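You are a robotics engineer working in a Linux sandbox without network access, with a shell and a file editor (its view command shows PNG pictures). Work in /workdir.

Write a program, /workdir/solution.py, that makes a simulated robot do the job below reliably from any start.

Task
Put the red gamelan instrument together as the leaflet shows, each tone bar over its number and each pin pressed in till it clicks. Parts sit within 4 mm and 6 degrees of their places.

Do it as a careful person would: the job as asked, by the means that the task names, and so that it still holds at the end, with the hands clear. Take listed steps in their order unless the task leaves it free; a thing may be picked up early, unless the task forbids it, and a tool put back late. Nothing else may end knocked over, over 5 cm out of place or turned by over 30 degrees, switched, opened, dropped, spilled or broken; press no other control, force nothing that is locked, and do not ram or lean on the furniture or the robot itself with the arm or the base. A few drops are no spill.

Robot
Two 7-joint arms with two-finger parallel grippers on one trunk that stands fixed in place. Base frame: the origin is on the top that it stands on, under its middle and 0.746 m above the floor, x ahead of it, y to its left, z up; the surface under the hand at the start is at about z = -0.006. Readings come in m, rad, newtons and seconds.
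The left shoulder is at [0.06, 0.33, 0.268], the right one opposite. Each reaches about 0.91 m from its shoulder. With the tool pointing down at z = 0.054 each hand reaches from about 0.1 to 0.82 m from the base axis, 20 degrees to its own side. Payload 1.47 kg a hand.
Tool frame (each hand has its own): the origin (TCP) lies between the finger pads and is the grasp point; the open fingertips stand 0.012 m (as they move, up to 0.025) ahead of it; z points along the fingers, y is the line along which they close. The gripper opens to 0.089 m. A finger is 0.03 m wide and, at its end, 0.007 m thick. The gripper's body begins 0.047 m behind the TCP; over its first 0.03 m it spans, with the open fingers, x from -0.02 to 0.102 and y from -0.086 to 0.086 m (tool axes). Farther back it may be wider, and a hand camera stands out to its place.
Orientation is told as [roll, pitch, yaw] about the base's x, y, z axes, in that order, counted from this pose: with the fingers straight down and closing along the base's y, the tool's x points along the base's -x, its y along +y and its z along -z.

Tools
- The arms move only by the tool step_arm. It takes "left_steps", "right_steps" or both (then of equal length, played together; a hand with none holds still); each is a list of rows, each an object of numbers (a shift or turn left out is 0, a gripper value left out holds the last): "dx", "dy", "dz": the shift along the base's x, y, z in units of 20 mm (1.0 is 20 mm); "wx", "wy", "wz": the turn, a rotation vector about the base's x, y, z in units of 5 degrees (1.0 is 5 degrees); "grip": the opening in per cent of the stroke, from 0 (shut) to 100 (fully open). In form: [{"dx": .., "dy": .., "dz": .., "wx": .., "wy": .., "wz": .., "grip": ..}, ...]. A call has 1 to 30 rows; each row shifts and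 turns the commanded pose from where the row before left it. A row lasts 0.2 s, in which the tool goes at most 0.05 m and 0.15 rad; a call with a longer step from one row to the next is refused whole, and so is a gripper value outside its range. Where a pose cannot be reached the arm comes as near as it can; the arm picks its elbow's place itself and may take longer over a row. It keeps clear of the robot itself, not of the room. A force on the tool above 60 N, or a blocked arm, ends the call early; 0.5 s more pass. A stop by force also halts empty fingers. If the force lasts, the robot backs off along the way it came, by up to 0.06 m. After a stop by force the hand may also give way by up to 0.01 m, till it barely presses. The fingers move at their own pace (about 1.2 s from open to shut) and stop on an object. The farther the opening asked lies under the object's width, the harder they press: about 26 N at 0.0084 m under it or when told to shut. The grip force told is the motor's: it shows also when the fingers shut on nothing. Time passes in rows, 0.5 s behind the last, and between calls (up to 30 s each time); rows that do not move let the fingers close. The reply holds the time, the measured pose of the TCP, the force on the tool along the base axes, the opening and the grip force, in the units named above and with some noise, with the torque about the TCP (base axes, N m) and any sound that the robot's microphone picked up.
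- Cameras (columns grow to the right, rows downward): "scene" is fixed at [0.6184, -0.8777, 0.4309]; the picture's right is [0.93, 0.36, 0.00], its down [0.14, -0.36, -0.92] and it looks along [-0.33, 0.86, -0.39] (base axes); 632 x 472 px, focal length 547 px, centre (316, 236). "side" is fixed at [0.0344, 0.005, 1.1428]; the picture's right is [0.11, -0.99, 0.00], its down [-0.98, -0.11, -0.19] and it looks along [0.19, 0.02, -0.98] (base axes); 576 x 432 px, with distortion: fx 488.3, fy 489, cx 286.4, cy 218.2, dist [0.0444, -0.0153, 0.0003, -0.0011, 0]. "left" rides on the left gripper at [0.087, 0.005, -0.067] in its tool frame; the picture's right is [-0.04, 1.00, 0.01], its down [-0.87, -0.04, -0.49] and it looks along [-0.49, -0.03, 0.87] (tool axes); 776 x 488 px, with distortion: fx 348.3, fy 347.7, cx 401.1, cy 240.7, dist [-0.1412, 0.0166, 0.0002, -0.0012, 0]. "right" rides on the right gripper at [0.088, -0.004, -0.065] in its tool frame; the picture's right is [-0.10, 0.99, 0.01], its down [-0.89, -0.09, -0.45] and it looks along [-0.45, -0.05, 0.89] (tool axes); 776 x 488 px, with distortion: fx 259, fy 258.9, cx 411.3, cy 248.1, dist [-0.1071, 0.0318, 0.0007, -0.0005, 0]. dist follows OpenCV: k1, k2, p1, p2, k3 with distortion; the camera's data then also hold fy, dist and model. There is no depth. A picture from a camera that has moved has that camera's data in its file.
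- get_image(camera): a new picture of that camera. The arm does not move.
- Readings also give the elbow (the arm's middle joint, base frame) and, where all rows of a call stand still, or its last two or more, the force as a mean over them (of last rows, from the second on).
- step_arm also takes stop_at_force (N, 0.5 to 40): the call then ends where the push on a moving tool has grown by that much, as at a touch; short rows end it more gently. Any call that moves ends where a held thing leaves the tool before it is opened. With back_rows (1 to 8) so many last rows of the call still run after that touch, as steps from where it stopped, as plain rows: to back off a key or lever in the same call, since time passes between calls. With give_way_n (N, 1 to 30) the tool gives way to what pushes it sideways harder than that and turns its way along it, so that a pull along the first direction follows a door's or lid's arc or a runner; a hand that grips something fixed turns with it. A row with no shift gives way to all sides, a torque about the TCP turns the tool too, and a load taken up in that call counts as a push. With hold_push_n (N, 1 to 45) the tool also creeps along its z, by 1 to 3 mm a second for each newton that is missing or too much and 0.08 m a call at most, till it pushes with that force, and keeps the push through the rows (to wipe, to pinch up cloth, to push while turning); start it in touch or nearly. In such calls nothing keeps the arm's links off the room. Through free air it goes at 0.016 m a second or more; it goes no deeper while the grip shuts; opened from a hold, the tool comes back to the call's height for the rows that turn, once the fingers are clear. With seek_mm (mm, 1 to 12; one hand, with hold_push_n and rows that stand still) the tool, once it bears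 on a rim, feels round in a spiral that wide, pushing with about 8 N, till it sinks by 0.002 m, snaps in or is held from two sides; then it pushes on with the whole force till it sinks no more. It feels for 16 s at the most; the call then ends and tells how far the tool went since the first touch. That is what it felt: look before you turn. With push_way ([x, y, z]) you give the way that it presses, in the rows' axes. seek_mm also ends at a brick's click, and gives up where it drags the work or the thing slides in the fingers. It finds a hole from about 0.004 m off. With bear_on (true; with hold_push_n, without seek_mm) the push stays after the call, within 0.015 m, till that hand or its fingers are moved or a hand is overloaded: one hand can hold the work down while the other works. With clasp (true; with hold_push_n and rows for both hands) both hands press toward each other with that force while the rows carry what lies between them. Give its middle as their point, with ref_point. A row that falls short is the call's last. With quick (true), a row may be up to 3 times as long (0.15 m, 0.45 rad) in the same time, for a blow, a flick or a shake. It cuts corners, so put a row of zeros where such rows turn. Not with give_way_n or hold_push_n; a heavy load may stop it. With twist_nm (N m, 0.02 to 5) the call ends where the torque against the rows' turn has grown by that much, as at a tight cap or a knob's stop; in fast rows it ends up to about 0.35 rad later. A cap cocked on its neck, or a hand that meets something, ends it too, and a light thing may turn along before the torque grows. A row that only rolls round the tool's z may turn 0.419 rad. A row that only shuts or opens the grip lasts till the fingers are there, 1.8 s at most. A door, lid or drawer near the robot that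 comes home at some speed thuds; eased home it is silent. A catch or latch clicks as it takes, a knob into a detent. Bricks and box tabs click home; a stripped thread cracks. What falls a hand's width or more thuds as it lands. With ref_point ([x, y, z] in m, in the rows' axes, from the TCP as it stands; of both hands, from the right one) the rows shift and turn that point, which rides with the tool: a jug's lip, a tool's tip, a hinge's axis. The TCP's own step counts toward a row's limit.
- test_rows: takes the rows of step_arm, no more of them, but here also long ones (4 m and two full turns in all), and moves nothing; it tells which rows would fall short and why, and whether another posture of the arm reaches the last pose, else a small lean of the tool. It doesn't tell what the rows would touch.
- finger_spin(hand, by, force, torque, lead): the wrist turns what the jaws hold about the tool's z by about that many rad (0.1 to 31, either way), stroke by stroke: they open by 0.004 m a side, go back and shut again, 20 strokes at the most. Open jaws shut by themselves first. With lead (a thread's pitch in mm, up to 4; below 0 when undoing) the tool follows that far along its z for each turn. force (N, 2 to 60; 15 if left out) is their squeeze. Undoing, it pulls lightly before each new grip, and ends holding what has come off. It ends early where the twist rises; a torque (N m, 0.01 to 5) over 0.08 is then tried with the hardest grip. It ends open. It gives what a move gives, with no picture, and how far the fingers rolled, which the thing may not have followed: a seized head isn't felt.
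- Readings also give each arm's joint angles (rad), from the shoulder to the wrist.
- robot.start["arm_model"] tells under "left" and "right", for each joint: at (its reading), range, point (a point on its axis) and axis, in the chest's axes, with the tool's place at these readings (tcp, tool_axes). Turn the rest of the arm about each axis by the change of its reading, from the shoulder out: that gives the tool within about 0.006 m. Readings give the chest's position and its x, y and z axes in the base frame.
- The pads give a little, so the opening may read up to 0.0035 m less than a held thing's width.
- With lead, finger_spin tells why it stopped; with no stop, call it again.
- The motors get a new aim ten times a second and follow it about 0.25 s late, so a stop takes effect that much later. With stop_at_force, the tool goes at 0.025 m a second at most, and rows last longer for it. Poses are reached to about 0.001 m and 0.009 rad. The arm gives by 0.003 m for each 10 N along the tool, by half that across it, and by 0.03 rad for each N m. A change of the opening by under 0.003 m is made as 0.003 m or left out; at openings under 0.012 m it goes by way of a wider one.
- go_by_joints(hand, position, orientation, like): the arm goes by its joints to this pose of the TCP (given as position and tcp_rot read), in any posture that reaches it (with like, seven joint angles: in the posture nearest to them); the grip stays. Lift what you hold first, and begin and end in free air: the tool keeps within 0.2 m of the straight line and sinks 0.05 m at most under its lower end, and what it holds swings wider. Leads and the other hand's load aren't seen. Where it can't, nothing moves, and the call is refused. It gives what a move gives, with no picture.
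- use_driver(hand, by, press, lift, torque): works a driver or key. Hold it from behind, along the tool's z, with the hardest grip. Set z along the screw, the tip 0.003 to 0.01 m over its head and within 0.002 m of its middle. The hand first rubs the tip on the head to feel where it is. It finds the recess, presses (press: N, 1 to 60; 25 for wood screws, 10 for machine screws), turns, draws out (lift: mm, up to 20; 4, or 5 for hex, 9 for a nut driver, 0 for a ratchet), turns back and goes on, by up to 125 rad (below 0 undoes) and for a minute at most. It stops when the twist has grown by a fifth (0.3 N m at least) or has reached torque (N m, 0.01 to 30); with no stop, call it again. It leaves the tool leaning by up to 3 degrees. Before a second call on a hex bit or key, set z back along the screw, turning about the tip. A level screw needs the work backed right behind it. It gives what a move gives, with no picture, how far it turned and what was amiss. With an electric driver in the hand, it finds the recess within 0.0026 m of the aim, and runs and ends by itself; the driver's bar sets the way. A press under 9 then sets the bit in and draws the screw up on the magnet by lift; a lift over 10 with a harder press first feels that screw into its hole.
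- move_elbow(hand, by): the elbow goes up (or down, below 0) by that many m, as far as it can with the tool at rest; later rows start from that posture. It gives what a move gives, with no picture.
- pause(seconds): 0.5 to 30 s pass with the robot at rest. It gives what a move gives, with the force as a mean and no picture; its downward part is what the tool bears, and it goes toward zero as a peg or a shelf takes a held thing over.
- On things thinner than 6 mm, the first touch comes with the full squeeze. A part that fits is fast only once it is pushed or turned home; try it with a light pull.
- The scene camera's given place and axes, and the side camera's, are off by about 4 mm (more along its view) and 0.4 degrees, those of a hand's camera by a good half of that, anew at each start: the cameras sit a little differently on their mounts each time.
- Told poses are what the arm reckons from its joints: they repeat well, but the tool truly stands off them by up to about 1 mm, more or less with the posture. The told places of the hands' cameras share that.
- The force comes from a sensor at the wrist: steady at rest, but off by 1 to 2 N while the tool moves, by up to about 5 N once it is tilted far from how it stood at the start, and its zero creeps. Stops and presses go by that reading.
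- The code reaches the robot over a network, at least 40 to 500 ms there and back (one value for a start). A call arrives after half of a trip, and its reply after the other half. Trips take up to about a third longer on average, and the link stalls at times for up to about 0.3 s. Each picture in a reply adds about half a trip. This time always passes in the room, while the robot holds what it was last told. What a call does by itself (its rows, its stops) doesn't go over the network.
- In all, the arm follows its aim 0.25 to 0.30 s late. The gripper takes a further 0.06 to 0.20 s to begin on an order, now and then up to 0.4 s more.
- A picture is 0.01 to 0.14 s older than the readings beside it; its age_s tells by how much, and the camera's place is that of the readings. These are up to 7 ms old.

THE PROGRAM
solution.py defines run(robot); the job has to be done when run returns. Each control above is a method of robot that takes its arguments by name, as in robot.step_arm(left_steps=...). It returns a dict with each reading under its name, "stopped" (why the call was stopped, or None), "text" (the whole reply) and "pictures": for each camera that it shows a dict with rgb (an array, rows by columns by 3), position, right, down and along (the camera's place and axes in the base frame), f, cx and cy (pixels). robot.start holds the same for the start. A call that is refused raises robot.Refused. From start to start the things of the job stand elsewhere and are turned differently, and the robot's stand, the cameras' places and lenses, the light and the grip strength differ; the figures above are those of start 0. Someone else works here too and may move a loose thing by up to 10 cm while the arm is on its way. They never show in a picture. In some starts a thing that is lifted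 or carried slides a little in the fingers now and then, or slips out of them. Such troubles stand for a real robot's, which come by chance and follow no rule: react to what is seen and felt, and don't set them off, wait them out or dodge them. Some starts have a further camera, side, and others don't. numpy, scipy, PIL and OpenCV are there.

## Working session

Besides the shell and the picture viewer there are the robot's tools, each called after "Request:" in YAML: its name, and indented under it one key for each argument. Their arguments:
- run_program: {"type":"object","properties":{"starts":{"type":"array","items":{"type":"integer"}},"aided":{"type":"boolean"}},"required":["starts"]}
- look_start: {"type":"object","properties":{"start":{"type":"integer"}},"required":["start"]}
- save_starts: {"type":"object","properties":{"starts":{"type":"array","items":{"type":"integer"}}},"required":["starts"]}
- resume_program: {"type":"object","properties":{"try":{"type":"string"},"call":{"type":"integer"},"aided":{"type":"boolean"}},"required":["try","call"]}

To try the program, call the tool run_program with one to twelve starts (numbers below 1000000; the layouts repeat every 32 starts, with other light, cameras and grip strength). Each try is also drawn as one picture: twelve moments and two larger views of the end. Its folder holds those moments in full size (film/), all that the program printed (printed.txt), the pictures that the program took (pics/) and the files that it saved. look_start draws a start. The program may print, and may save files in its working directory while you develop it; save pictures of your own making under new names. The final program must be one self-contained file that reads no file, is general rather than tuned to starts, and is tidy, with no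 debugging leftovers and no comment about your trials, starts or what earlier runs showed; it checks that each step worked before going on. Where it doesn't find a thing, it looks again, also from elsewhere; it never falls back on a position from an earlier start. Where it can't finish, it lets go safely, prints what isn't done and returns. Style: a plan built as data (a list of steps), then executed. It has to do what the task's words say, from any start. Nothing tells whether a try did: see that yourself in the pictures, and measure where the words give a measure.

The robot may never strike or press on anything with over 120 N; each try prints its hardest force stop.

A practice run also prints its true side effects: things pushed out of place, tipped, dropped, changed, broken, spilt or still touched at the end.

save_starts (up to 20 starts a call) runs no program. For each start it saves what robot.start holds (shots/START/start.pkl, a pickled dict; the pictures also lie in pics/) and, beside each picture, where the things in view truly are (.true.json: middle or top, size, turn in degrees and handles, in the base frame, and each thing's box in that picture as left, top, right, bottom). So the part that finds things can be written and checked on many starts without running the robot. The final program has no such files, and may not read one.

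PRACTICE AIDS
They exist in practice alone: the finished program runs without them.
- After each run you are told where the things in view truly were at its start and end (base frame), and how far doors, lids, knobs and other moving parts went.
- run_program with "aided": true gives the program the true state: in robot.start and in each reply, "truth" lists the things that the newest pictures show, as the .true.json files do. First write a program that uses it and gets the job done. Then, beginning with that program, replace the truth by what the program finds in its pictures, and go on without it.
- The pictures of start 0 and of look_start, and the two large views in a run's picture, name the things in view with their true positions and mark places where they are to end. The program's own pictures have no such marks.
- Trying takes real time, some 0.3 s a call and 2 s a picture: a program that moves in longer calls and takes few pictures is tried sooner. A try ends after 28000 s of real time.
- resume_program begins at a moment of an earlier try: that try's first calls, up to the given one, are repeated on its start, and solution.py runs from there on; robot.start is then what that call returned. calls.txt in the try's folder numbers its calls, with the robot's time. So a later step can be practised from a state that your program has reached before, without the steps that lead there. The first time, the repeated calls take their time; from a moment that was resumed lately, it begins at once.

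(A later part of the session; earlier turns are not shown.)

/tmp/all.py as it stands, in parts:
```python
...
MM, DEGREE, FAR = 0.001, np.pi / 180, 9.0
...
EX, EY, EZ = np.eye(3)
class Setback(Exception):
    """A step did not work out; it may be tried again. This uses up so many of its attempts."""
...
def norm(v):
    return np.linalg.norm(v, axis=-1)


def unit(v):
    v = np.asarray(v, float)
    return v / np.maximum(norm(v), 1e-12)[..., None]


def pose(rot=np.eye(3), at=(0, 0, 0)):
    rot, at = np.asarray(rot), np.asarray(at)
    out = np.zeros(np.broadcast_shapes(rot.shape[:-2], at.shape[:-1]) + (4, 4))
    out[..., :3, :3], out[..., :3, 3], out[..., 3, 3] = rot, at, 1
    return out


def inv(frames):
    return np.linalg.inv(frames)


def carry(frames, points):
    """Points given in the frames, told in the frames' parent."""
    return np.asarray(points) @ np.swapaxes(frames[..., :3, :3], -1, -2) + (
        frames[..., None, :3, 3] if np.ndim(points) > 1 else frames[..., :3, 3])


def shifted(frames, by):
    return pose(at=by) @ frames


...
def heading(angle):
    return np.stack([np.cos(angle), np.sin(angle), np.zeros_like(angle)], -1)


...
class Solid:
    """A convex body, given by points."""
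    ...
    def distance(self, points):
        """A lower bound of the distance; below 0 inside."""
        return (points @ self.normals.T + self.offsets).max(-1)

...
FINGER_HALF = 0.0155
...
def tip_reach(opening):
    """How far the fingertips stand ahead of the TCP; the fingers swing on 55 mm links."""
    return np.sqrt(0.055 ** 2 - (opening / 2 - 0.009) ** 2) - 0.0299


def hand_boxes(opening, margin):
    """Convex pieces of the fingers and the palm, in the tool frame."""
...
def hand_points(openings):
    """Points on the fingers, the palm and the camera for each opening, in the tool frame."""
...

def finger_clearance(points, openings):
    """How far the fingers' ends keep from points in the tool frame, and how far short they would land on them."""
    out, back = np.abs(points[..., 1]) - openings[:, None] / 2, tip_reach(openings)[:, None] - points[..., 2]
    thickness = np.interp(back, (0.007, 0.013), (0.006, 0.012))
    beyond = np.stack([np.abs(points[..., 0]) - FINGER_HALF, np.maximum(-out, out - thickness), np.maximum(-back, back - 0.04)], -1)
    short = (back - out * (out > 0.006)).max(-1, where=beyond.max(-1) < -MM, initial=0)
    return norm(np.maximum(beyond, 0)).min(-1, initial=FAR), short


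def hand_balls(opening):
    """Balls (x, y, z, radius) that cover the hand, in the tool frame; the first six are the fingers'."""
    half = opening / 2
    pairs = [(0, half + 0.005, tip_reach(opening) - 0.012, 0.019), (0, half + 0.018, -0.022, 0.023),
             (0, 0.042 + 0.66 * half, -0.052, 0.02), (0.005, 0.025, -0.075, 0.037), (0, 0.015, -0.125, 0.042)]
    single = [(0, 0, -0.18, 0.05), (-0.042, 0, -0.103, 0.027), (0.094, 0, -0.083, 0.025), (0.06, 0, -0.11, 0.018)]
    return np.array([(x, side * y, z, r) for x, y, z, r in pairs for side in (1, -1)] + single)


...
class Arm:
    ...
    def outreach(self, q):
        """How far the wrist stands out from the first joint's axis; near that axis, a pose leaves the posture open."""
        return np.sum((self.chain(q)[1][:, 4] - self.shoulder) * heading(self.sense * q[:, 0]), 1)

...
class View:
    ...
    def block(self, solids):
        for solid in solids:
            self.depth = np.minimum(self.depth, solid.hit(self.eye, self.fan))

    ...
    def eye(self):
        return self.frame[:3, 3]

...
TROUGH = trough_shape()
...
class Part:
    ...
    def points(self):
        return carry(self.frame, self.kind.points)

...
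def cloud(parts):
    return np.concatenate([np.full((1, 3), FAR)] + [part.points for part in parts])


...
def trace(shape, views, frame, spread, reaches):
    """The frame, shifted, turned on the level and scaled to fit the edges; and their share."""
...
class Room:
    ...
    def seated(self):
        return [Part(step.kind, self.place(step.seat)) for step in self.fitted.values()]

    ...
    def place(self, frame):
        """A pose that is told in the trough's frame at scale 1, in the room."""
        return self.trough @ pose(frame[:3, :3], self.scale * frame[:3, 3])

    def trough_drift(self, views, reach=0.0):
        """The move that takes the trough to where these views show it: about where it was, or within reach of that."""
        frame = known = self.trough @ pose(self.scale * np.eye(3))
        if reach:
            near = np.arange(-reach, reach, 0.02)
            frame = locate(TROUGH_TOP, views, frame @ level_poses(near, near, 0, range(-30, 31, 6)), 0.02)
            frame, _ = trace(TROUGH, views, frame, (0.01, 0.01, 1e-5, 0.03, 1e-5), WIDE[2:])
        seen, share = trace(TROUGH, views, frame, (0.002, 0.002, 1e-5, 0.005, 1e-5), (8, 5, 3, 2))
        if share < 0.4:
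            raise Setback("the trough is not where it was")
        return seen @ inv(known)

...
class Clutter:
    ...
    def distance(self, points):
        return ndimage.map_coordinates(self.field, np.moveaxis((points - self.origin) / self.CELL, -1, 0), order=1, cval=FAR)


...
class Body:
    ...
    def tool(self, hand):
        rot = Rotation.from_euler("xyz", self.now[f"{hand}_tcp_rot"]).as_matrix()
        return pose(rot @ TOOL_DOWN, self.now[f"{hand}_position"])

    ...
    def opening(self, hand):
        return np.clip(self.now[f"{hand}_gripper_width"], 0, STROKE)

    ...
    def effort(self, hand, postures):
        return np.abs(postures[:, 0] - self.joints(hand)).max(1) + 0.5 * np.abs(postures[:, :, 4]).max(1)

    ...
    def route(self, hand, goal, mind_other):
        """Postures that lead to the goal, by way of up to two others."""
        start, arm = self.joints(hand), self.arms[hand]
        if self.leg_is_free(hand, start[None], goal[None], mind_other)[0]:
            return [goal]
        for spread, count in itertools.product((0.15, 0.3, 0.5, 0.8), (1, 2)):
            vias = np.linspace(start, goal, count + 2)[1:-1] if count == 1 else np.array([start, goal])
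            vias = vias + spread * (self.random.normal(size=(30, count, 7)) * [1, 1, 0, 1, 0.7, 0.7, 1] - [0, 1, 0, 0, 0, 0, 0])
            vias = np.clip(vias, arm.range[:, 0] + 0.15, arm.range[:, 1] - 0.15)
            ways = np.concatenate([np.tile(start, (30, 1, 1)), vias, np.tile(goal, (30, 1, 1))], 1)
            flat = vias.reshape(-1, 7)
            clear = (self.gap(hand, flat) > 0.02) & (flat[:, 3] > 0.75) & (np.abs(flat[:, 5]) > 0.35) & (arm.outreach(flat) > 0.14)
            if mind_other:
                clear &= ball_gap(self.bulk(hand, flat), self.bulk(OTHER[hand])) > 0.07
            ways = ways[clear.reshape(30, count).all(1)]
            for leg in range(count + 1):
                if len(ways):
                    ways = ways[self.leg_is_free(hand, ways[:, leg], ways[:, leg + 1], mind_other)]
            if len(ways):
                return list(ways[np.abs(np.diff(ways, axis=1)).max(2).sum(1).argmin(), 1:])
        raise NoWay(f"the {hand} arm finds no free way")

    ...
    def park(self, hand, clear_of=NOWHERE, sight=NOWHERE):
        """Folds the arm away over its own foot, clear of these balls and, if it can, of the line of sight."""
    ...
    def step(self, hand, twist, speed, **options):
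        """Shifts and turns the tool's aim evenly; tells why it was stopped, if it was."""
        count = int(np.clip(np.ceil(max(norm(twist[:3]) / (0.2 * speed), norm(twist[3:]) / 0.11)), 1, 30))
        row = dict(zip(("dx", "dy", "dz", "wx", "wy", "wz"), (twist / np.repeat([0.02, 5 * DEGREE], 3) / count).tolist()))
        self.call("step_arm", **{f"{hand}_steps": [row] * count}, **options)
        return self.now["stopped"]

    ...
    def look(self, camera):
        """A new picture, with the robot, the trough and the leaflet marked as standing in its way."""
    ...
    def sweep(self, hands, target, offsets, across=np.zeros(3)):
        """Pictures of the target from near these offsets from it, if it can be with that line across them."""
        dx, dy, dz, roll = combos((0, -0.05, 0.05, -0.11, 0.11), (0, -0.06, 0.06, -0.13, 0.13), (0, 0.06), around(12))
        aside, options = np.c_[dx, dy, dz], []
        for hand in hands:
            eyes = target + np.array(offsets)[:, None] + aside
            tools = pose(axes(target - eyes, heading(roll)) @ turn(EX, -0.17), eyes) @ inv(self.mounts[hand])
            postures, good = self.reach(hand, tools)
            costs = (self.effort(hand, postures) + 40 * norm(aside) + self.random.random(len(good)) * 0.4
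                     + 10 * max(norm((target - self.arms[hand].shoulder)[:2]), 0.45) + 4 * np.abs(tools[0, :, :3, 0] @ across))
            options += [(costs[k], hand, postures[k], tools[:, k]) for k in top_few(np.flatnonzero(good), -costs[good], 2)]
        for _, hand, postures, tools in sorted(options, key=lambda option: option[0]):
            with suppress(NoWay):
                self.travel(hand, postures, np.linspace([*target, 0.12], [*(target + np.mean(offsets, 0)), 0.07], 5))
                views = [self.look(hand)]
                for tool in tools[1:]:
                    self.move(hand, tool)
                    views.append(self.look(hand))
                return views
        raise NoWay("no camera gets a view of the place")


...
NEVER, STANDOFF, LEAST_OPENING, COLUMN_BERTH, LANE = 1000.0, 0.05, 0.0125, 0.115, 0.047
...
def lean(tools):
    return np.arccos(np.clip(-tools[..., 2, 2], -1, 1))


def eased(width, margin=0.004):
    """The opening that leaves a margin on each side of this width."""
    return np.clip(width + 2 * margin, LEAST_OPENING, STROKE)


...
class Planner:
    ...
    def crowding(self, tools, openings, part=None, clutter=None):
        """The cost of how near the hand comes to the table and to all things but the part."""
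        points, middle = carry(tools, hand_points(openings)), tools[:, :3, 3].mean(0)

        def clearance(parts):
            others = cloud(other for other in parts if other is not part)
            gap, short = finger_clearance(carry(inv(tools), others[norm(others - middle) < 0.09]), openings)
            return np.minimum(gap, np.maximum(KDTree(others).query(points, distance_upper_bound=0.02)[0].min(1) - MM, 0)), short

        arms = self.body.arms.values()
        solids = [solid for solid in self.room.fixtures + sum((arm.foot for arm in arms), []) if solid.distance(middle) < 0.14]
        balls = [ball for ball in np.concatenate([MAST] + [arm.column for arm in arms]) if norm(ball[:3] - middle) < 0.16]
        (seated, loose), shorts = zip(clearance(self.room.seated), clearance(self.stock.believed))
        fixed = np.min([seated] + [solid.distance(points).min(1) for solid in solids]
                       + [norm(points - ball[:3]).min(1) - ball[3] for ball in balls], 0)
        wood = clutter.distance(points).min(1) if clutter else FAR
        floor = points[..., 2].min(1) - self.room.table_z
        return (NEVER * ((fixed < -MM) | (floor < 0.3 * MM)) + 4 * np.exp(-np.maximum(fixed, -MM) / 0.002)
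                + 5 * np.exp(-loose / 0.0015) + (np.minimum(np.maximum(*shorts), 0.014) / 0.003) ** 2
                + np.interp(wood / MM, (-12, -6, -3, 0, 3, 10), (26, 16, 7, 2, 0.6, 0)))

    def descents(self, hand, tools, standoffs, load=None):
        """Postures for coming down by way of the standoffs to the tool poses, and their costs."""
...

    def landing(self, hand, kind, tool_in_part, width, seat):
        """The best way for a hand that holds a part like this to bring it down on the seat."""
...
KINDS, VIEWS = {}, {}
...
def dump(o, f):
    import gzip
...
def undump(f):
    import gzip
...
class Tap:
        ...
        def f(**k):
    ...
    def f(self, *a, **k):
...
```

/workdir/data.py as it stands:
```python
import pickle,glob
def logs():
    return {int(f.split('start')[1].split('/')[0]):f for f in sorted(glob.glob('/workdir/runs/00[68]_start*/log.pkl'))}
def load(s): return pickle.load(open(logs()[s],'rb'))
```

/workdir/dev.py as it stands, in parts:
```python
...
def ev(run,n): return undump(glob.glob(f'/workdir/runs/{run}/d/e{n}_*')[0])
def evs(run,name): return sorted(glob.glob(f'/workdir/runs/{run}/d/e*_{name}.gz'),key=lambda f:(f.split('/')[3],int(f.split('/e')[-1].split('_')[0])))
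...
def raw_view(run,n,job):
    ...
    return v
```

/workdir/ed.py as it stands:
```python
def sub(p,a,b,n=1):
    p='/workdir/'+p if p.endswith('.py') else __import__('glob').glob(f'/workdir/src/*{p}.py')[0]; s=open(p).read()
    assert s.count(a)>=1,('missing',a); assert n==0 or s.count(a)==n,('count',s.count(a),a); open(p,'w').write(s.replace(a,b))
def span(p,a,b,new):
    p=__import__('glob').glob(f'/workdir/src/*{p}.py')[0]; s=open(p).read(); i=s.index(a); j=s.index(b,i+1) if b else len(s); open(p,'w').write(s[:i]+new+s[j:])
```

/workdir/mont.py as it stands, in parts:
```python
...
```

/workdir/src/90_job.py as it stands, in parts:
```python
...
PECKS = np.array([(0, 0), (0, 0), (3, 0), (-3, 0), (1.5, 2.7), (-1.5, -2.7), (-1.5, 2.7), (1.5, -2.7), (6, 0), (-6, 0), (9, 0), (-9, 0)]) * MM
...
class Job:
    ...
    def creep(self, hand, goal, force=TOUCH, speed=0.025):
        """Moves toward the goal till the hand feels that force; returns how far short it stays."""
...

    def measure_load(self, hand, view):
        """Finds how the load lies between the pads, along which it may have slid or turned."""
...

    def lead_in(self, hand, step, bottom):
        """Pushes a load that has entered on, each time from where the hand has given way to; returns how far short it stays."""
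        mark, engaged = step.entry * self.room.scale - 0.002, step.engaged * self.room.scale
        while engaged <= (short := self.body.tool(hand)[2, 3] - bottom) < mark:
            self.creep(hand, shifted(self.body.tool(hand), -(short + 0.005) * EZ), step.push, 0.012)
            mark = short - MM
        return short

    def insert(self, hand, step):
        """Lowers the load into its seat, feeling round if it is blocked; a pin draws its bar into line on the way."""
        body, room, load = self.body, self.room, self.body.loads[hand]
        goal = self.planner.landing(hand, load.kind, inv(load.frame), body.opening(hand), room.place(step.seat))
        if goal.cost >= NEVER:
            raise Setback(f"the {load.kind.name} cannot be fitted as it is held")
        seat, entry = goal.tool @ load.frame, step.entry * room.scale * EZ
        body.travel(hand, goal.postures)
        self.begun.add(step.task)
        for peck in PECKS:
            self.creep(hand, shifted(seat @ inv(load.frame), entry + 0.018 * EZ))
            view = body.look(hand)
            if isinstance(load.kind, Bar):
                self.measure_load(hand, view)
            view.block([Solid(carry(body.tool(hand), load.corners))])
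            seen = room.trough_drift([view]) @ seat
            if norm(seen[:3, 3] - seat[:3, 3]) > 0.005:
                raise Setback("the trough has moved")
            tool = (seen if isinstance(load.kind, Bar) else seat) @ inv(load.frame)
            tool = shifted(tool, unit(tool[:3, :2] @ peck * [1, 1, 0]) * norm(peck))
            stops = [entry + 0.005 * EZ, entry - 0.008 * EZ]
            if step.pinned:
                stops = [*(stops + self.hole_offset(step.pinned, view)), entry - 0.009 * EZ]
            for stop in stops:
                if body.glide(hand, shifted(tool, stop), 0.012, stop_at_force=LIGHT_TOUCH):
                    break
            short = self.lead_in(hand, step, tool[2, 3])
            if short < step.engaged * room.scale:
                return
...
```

View /workdir/v/a.png

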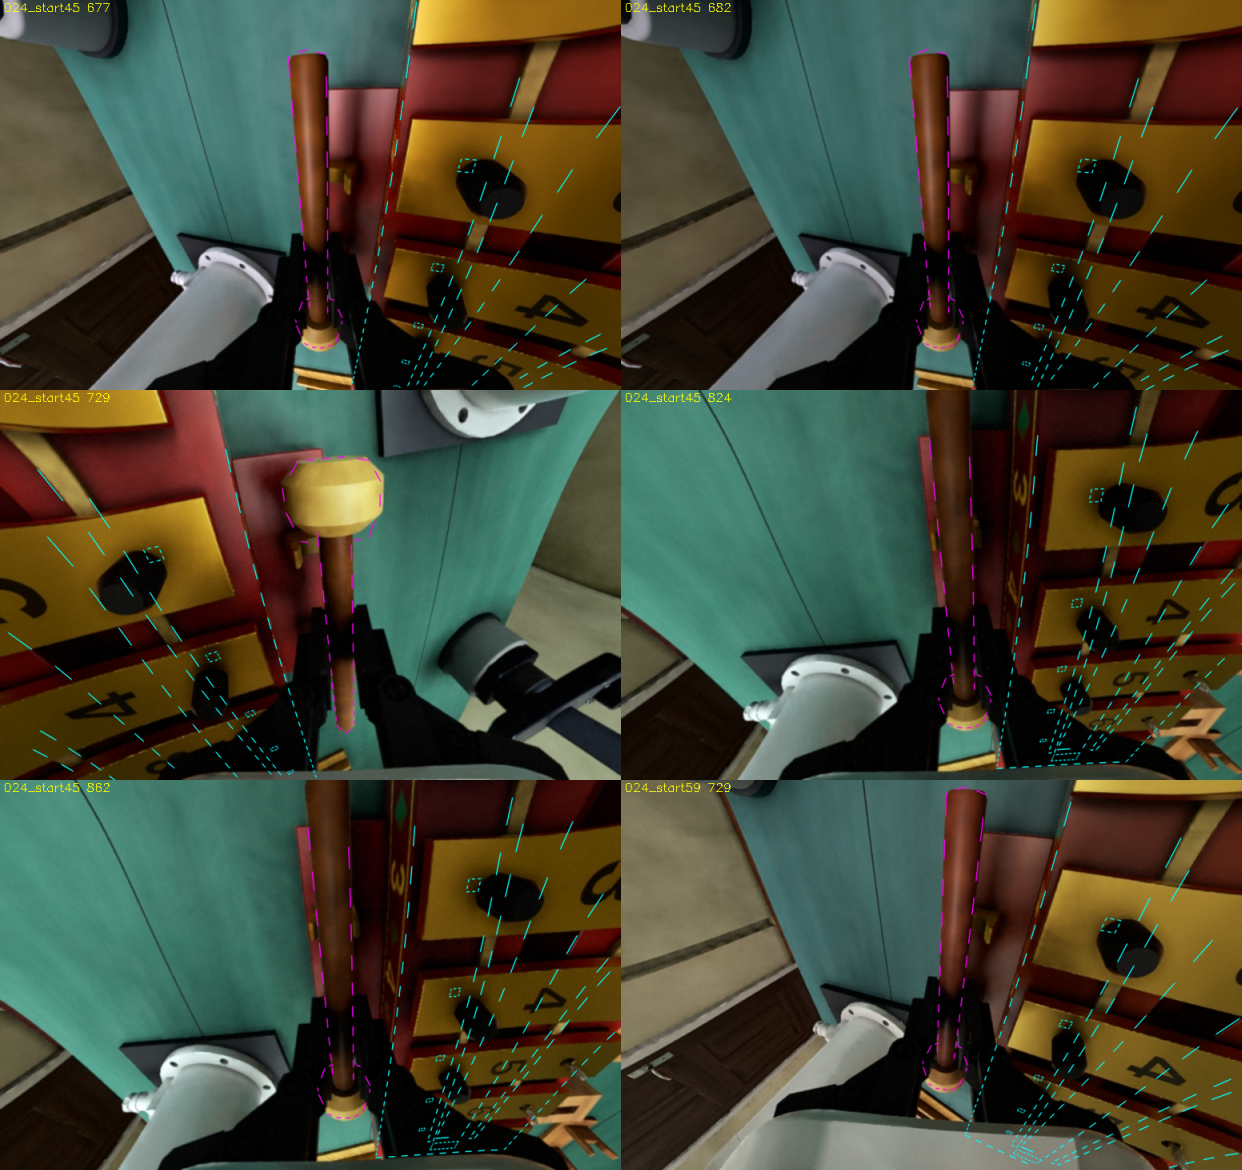

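```bash
cd /workdir && cat > exp/m45b.py <<'E'
from dev import *
for r,e,zt in (('024_start45',122,60.8),('024_start45',134,61),('024_start45',141,0),('024_start45',155,0),('024_start59',134,55.8)):
    c=ev(r,e); job=c['job']; h,step=c['args']; b=job.body; load=b.loads[h]; pl=job.planner; room=job.room; seat=room.place(step.seat); w=b.opening(h)
    g=pl.landing(h,load.kind,inv(load.frame),w,seat); T=seat@load.kind.spins@inv(load.frame); T=T[lean(T)<0.5]
    _,dc=pl.descents(h,T,shifted(T,STANDOFF*EZ),load); cr=pl.crowding(T,np.full(len(T),eased(w)))
    print(r,e,h,'chosen',g.tool[:3,3]*1e3,'cost',round(g.cost,1))
    for t,a,k in sorted(zip(T,dc,cr),key=lambda x:x[0][0,3]):
        P=carry(t,hand_points(np.array([eased(w)]))[0]); d=KDTree(cloud(room.seated)).query(P)[0]; f=np.array([s.distance(P) for s in room.fixtures])
        print(f'   lean {np.degrees(np.arcsin(-t[:3,2]@room.trough[:3,1])):.0f} desc {a:.1f} crowd {k:.1f} seated {d.min()*1e3-1:.1f} at',(carry(inv(t),P[d.argmin()])*1e3).round(),f'fix {f.min()*1e3:.1f}',f.min(1).argmin())
    if zt:
        t=g.tool.copy(); t[2,3]=zt*MM; L=carry(inv(t),cloud(room.seated)); P=hand_points(np.array([w]))[0]; d,i=KDTree(L).query(P); print('   touch: nearest',round(d.min()*1e3,1),(L[i[d.argmin()]]*1e3).round(),'pin tops',[(carry(inv(t)@p.frame,0.008*EY)*1e3).round().tolist() for p in room.seated[9:12]])
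E
./py exp/m45b.py | sed 's/\[ */[/g; s/  */ /g'
```

```text
024_start45 122 right chosen [211.997 -194.857 44.852] cost 3.1
 lean -20 desc 1000.7 crowd 0.0 seated 20.3 at [8. 23. 12.] fix 9.3 2
 lean -10 desc 1000.4 crowd 0.0 seated 16.7 at [-16. 32. -20.] fix 11.2 1
 lean -0 desc 1000.1 crowd 0.1 seated 7.7 at [0. 57. -39.] fix 9.7 1
 lean 10 desc 0.4 crowd 4.0 seated -0.2 at [-0. 49. -33.] fix 6.0 1
 lean 20 desc 0.6 crowd 2.4 seated 1.0 at [8. 49. -33.] fix 2.2 1
 touch: nearest 1.9 [0. 44. -33.] pin tops [[57.0, 45.0, -34.0], [0.0, 48.0, -35.0], [-57.0, 51.0, -36.0]]
024_start45 134 left chosen [211.995 -195.344 44.56 ] cost 2.9
 lean -20 desc 1000.6 crowd 0.0 seated 20.4 at [-0. -23. 12.] fix 9.1 2
 lean -10 desc 1000.4 crowd 0.0 seated 16.1 at [-15. -32. -20.] fix 11.1 1
 lean 0 desc 1000.1 crowd 0.1 seated 6.9 at [0. -57. -39.] fix 9.6 1
 lean 10 desc 0.4 crowd 4.0 seated -0.4 at [-15. -32. -20.] fix 5.9 1
 lean 20 desc 0.7 crowd 2.3 seated 1.1 at [0. -49. -33.] fix 1.7 1
 touch: nearest 2.2 [-0. -44. -33.] pin tops [[-58.0, -45.0, -34.0], [-0.0, -48.0, -35.0], [57.0, -51.0, -36.0]]
024_start45 141 left chosen [205.256 -200.186 46.405] cost 1.7
 lean -20 desc 1003.9 crowd 0.1 seated 20.3 at [-8. 23. 12.] fix 8.2 4
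 lean -10 desc 1002.6 crowd 0.1 seated 16.9 at [-8. 32. -20.] fix 8.2 4
 lean 0 desc 1.7 crowd 0.1 seated 8.0 at [8. 57. -39.] fix 8.2 4
 lean 10 desc 1.1 crowd 3.3 seated 0.4 at [0. 49. -33.] fix 5.8 1
 lean 20 desc 0.8 crowd 3.7 seated 0.2 at [8. 49. -33.] fix 2.5 1
024_start45 155 left chosen [205.163 -200.844 45.657] cost 1.7
 lean -20 desc 1003.9 crowd 0.1 seated 20.4 at [-8. 23. 12.] fix 7.5 4
 lean -10 desc 1002.6 crowd 0.1 seated 16.4 at [-8. 32. -20.] fix 7.5 4
 lean 0 desc 1.6 crowd 0.1 seated 7.3 at [8. 57. -39.] fix 7.5 4
 lean 10 desc 1.1 crowd 4.0 seated -0.1 at [-8. 32. -20.] fix 6.0 1
 lean 20 desc 0.7 crowd 3.5 seated 0.3 at [8. 49. -33.] fix 1.9 1
024_start59 134 right chosen [197.95 -183.579 41.267] cost 3.3
 lean -20 desc 1000.7 crowd 0.1 seated 19.7 at [-8. 23. 12.] fix 8.6 2
 lean -10 desc 1000.4 crowd 0.0 seated 16.3 at [-8. 32. -20.] fix 10.7 1
 lean -0 desc 1000.1 crowd 0.1 seated 7.9 at [-8. 32. -20.] fix 9.3 1
 lean 10 desc 0.4 crowd 3.3 seated 0.4 at [-8. 32. -20.] fix 5.6 1
 lean 20 desc 0.7 crowd 2.6 seated 0.8 at [0. 49. -33.] fix 2.3 1
 touch: nearest 2.6 [-0. 45. -35.] pin tops [[56.0, 44.0, -34.0], [-0.0, 47.0, -36.0], [-56.0, 50.0, -37.0]]
```

```bash
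cd /workdir && cat > exp/share.py <<'E'
from dev import *
import collections
S=collections.defaultdict(list); M=collections.defaultdict(list); rng=np.random.default_rng(0); out=[]
for r in sorted(glob.glob('/workdir/runs/024*')):
    r=r.split('/')[-1]
    for f in evs(r,'insert')[4:]:
        VIEWS.clear(); c=undump(f); n=c['n']+1; job=c['job']; h,step=c['args']; b=job.body; load=b.loads[h]; room=job.room
        out.append((r,f.split('/')[-1],job.planner.landing(h,load.kind,inv(load.frame),b.opening(h),room.place(step.seat)).cost))
        while not os.path.exists(f'/workdir/runs/{r}/d/v{n}.pkl'): n+=1
        v=raw_view(r,n,job); T=v.frame@inv(room.camera_fixes[h][0])@inv(b.mounts[h])
        v.block(room.screens+[Solid(carry(T,k)) for k in hand_boxes(b.opening(h),0.002)+[load.corners]])
        F=room.trough@pose(room.scale*np.eye(3)); sh=lambda F:trace(TROUGH,[v],F,(0.002,0.002,1e-5,0.005,1e-5),(8,5,3,2))[1]
        S[load.kind.name[:4]].append(sh(F)); M[load.kind.name[:4]].append(sh(shifted(F,heading(rng.uniform(0,6.3))*rng.uniform(.02,.1))))
for k in S: print(k,len(S[k]),np.sort(S[k])[:8].round(2),np.median(S[k]).round(2),'moved',np.percentile(M[k],[50,75,90,100]).round(2))
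pickle.dump(out,open('/tmp/land0.pkl','wb'))
E
time ./py exp/share.py
```

```text
tone 24 [0.73 0.76 0.76 0.78 0.79 0.8  0.8  0.8 ] 0.84 moved [0.11 0.16 0.21 0.31]
pin 56 [0.69 0.74 0.75 0.75 0.76 0.76 0.77 0.78] 0.86 moved [0.12 0.17 0.24 0.37]
scro 16 [0.71 0.79 0.8  0.82 0.84 0.84 0.89 0.9 ] 0.91 moved [0.09 0.14 0.18 0.26]
mall 13 [0.42 0.47 0.5  0.5  0.53 0.55 0.62 0.65] 0.62 moved [0.12 0.19 0.21 0.22]
real	1m20.028s
user	1m17.778s
sys	0m1.865s
```

```bash
cd /workdir && cat > /tmp/e.py <<'E'
from ed import *
sub('room','''        if share < 0.4:
            raise Setback("the trough is not where it was")''','''        if share < 0.32:
            raise Setback("the trough is not where it was")''')
sub('job','''    def lead_in(self''','''    def seen_seat(self, hand, seat, view):
        """The seat as the loaded hand's view shows it, which has to be about where it was."""
        view.block([Solid(carry(self.body.tool(hand), self.body.loads[hand].corners))])
        seen = self.room.trough_drift([view]) @ seat
        if norm(seen[:3, 3] - seat[:3, 3]) > 0.005:
            raise Setback("the trough has moved")
        return seen

    def lead_in(self''')
span('job','''        self.begun.add(step.task)
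''','''            tool = shifted(tool, unit(tool''','''        for peck in PECKS:
            first = step.task not in self.begun
            self.begun.add(step.task)
            self.creep(hand, shifted(seat @ inv(load.frame), entry + 0.018 * EZ))
            view, aim = body.look(hand), seat
            if isinstance(load.kind, Bar):
                self.measure_load(hand, view)
                aim = self.seen_seat(hand, seat, view)
            elif first:
                self.seen_seat(hand, seat, view)
            tool = aim @ inv(load.frame)
''')
span('arm','def finger_clearance','def hand_balls','''def finger_clearance(points, openings):
    """How far the fingers and their links keep from points in the tool frame, and how far short they would land on them."""
    out, back = np.abs(points[..., 1]) - openings[:, None] / 2, tip_reach(openings)[:, None] - points[..., 2]
    thickness = np.interp(back, (0.007, 0.013), (0.006, 0.012)) + np.maximum(back - 0.039, 0) * (1.55 - 9 * openings[:, None])
    beyond = np.stack([np.abs(points[..., 0]) - FINGER_HALF, np.maximum(-out, out - thickness), np.maximum(-back, back - 0.07)], -1)
    short = np.minimum(back - out * (out > 0.006), 0.014).max(-1, where=beyond.max(-1) < -MM, initial=0)
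    return (norm(np.maximum(beyond, 0)) + np.minimum(beyond.max(-1), 0)).min(-1, initial=FAR), short


''')
sub('planner','''            return np.minimum(gap, np.maximum(KDTree(others).query(points, distance_upper_bound=0.02)[0].min(1) - MM, 0)), short''','''            return np.minimum(gap, KDTree(others).query(points, distance_upper_bound=0.02)[0].min(1) - MM), short''')
sub('planner','''5 * np.exp(-loose / 0.0015) + (np.minimum(np.maximum(*shorts), 0.014) / 0.003) ** 2''','''5 * np.exp(-np.maximum(loose, 0) / 0.0015) + (np.maximum(*shorts) / 0.003) ** 2''')
sub('body','for spread, count in itertools.product((0.15, 0.3, 0.5, 0.8), (1, 2)):','for outreach, spread, count in itertools.product((0.14, -FAR), (0.15, 0.3, 0.5, 0.8), (1, 2)):')
sub('body','(arm.outreach(flat) > 0.14)','(arm.outreach(flat) > outreach)')
sub('body','''            costs = (self.effort(hand, postures) + 40 * norm(aside) + self.random.random(len(good)) * 0.4
''','''            cramp = np.maximum(0.17 - np.min([self.arms[hand].outreach(q) for q in postures.swapaxes(0, 1)], 0), 0)
            costs = (self.effort(hand, postures) + 40 * norm(aside) + 60 * cramp + self.random.random(len(good)) * 0.4
''')
E
PYTHONPATH=. python3 /tmp/e.py; sed -n '/    def insert/,/    def go_over/p' src/90_job.py | sed -n 6,24p
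cat > exp/park2.py <<'E'
from dev import *
for r,e,h in (('024_start38',115,'left'),('024_start57',int(evs('024_start57','sits')[-1].split('/e')[-1].split('_')[0]),'right'),('024_start45',129,'right')):
    b=ev(r,e)['job'].body; b.rise=lambda h:None; b.follow=lambda h,R:R; o=[]
    for k in range(6):
        t=time.time()
        try: o.append(f'{len(b.park(h))}:{time.time()-t:.1f}s')
        except NoWay: o.append('none')
    print(r,o)
for r,f,c0 in pickle.load(open('/tmp/land0.pkl','rb')):
    VIEWS.clear(); c=undump(f'/workdir/runs/{r}/d/{f}'); job=c['job']; h,step=c['args']; b=job.body; load=b.loads[h]
    c1=job.planner.landing(h,load.kind,inv(load.frame),b.opening(h),job.room.place(step.seat)).cost
    if abs(c1-c0)>0.3: print(r,f,load.kind.name,round(c0,1),round(c1,1))
E
./py exp/park2.py
```

```text
            raise Setback(f"the {load.kind.name} cannot be fitted as it is held")
        seat, entry = goal.tool @ load.frame, step.entry * room.scale * EZ
        body.travel(hand, goal.postures)
        for peck in PECKS:
            first = step.task not in self.begun
            self.begun.add(step.task)
            self.creep(hand, shifted(seat @ inv(load.frame), entry + 0.018 * EZ))
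            view, aim = body.look(hand), seat
            if isinstance(load.kind, Bar):
                self.measure_load(hand, view)
                aim = self.seen_seat(hand, seat, view)
            elif first:
                self.seen_seat(hand, seat, view)
            tool = aim @ inv(load.frame)
            tool = shifted(tool, unit(tool[:3, :2] @ peck * [1, 1, 0]) * norm(peck))
            stops = [entry + 0.005 * EZ, entry - 0.008 * EZ]
            if step.pinned:
                stops = [*(stops + self.hole_offset(step.pinned, view)), entry - 0.009 * EZ]
            for stop in stops:
024_start38 ['3:0.3s', '3:0.4s', '3:0.3s', '3:0.2s', '3:0.2s', '3:0.4s']
024_start57 ['3:0.3s', '3:0.2s', '3:0.2s', '3:0.2s', '3:0.2s', '3:0.2s']
024_start45 ['2:0.1s', '3:0.2s', '3:0.2s', '2:0.1s', '2:0.2s', '2:0.1s']
024_start45 e122_insert.gz mallet 3.1 1000.2
024_start45 e134_insert.gz mallet 2.9 1000.2
024_start59 e134_insert.gz mallet 3.3 1000.2
```

```bash
cd /workdir && cat > /tmp/e.py <<'E'
from ed import *
sub('job','''    def seen_seat(self, hand, seat, view):
        """The seat as the loaded hand's view shows it, which has to be about where it was."""
        view.block([Solid(carry(self.body.tool(hand), self.body.loads[hand].corners))])
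''','''    def seen_seat(self, seat, view):
        """The seat as the view shows it, which has to be about where it was."""
''')
sub('job','self.seen_seat(hand, seat, view)','self.seen_seat(seat, view)',2)
sub('job','''            view, aim = body.look(hand), seat
''','''            view, aim = body.look(hand), seat
            view.block([Solid(carry(body.tool(hand), load.corners))])
''')
E
PYTHONPATH=. python3 /tmp/e.py; ./lg 024_start57 646 662 150; ./evl 024_start57 225 330 120 | grep -v 'trough_d\|seen_near\|follow' | head -30
```

```text
[646 1446s] r st [0. 0. 112.1] p [91.3 108.5 169.6] F [0.2 -0.8 -0.4] w 16.7
[646 1446s] >> hand_over e115 right
[647 1449s] l go p [272.4 386.8 559.8] F [-0.5 -0.5 -0.3] w 0.0
[648 1449s] REFUSED go_by_joints right [1.4, -0.03, 0.1, 2.25, 0.01, 0.92, -1.28] [1.12, -0.39, 0.05, 2.31, 1.07, 0.66, -0.16] it found no way there; 
[649 1451s] r st [2.2 16.9 34.6] p [92.6 124.5 200.1] F [-0.1 -0.5 -0.3] w 16.7
[650 1452s] r st [11.4 18.2 45. ] p [92.5 124.5 200. ] F [0. -0.3 -0.3] w 16.7
[650 1452s] !! hand_over e115 go_by_joints was refused: it found no way there; nothing moved
[650 1452s] !! carry_out e107 go_by_joints was refused: it found no way there; nothing moved
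[651 1454s] r st [0 0 0] p [92.5 124.5 200. ] F [0. -0.5 -0.4] w 16.7
[651 1454s] >> set_down e116 right
[652 1456s] l go p [272.3 387.2 559.8] F [-0.4 -0.6 0. ] w 0.0
[653 1456s] REFUSED go_by_joints right [1.36, -0.09, 0.08, 2.26, 0.18, 0.87, -1.07] [1.13, 0.02, 0.04, 1.68, -0.04, 1.05, -1.54] it found no way there
[654 1458s] r st [34.8 25.8 35.2] p [92.5 124.5 200. ] F [-0.2 -0.4 -0.5] w 16.7
[654 1458s] !! set_down e116 go_by_joints was refused: it found no way there; nothing moved
[655 1459s] r st [0 0 0] p [92.5 124.5 200. ] F [0. -0.5 -0.3] w 16.7
[655 1459s] >> set_down e117 right
[656 1464s] r go p [120.4 -75.1 170.1] F [0.1 -0.1 -0.3] w 16.7
[657 1470s] r st [-0.4 0.1 -131.8] sf=6.0 p [120. -75. 37.7] F [0. -0.7 -0.4] w 16.7
[658 1473s] r st [0. 0. -49.4] sf=3 p [120.2 -74.7 28.1] F [-0.3 -0.7 0.8] w 16.7 TOUCH
[659 1474s] r st [0 0 0] p [120.2 -74.7 28.1] F [0.1 -0.4 0.5] w 26.8
[660 1476s] r st [0. 0. 30.] sf=20 p [120. -75.2 58.6] F [-0.2 -0.3 0.2] w 26.8
[661 1478s] r st [0. 0. 109.7] p [119.7 -75. 168.1] F [-0.4 -0.1 0.5] w 26.8
[661 1478s] >> carry_out e118 fit the left scroll
[662 1480s] r go p [153.2 -152.4 289.7] F [-0.1 -0.3 0.5] w 26.8
[233 543s] >> insert e49 left lay b 6 over its number
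[237 551s] measure_load e50 left -> [0.8 0. -0.5 -0. -0.4 -0. ]
[244 565s] sits e51 lay b 6 over its number -> True
[244 565s] >> carry_out e52 lay b 7 over its number
[250 575s] take_stock e53 b 7 0.07 -> <b 7 [294 302 17] 0.88>
[250 575s] choose e54 <b 7 [294 302 17] 0.88> -> Way(0.8 left use 0 c 0.0 w 35 o 47)
[258 597s] >> insert e56 left lay b 7 over its number
[262 606s] measure_load e57 left -> [0.1 -0.1 -0.4 0. -0.2 -0. ]
[269 620s] sits e58 lay b 7 over its number -> True
[269 620s] >> carry_out e59 press in the pin of b 1
[277 634s] take_stock e60 pin 0.07 -> <pin [471 -398 1. ] 0.86>
[277 634s] choose e61 <pin [471 -398 1. ] 0.86> -> Way(1.5 right use 1 c 0.0 w 5 o 17)
[285 656s] !! pick_up e62 the fingers did not get hold of the pin
[285 656s] !! carry_out e59 the fingers did not get hold of the pin
[286 658s] >> carry_out e63 press in the pin of b 1
[292 666s] take_stock e64 pin 0.07 -> <pin [429 -266 1. ] 0.82>
[292 666s] choose e65 <pin [429 -266 1. ] 0.82> -> Way(2.3 right use 1 c 0.0 w 5 o 17)
[300 691s] >> hand_over e67 right
[308 709s] >> insert e68 left press in the pin of b 1
[318 732s] >> press left press in the pin of b 1
[327 749s] >> carry_out e69 press in the pin of b 2
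```

```bash
cd /workdir && ls && cat build.py && wc -l src/*.py && df -h . | tail -1
```

```text
build.py
cam.py
data.py
dev.py
ed.py
evl
exp
lg
mont.py
pics
py
runs
shots
solution.py
src
start0
tap.py
tru.py
v
"""python3 build.py [final] [key=value ...]   (dev options: until=sim s, resume=checkpoint, code=file)"""
import glob,sys,os
src=''.join(open(f).read() for f in sorted(glob.glob('/workdir/src/*.py')))
if 'final' not in sys.argv:
    opt=dict(a.split('=',1) for a in sys.argv[1:])
    if 'until' in opt: opt['until']=float(opt['until'])
    if 'code' in opt: opt['code']=open(opt['code']).read()
    if 'resume' in opt: opt['resume']=os.path.abspath(opt['resume'])
    src+=f'\nOPT = {opt!r}\n'+open('/workdir/tap.py').read()
compile(src,'solution.py','exec'); open('/workdir/solution.py','w').write(src); print(len(src.splitlines()),'lines')
   135 src/00_geometry.py
   140 src/10_arm.py
   146 src/20_view.py
   101 src/25_shape.py
    38 src/30_trough.py
   373 src/40_kinds.py
   169 src/50_room.py
   222 src/60_body.py
   126 src/70_stock.py
   188 src/80_planner.py
   337 src/90_job.py
  1975 total
/dev/vda        252G   16G   66G  19% /
```

```bash
cd /workdir && python3 build.py until=2300 && ls runs | tail -20
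```

```text
2106 lines
020_start1
020_start3
020_start4
020_start5
022_start17
022_start24
022_start5
022_start7
023_start32
023_start37
023_start49
023_start56
024_start38
024_start40
024_start43
024_start44
024_start45
024_start57
024_start58
024_start59
```

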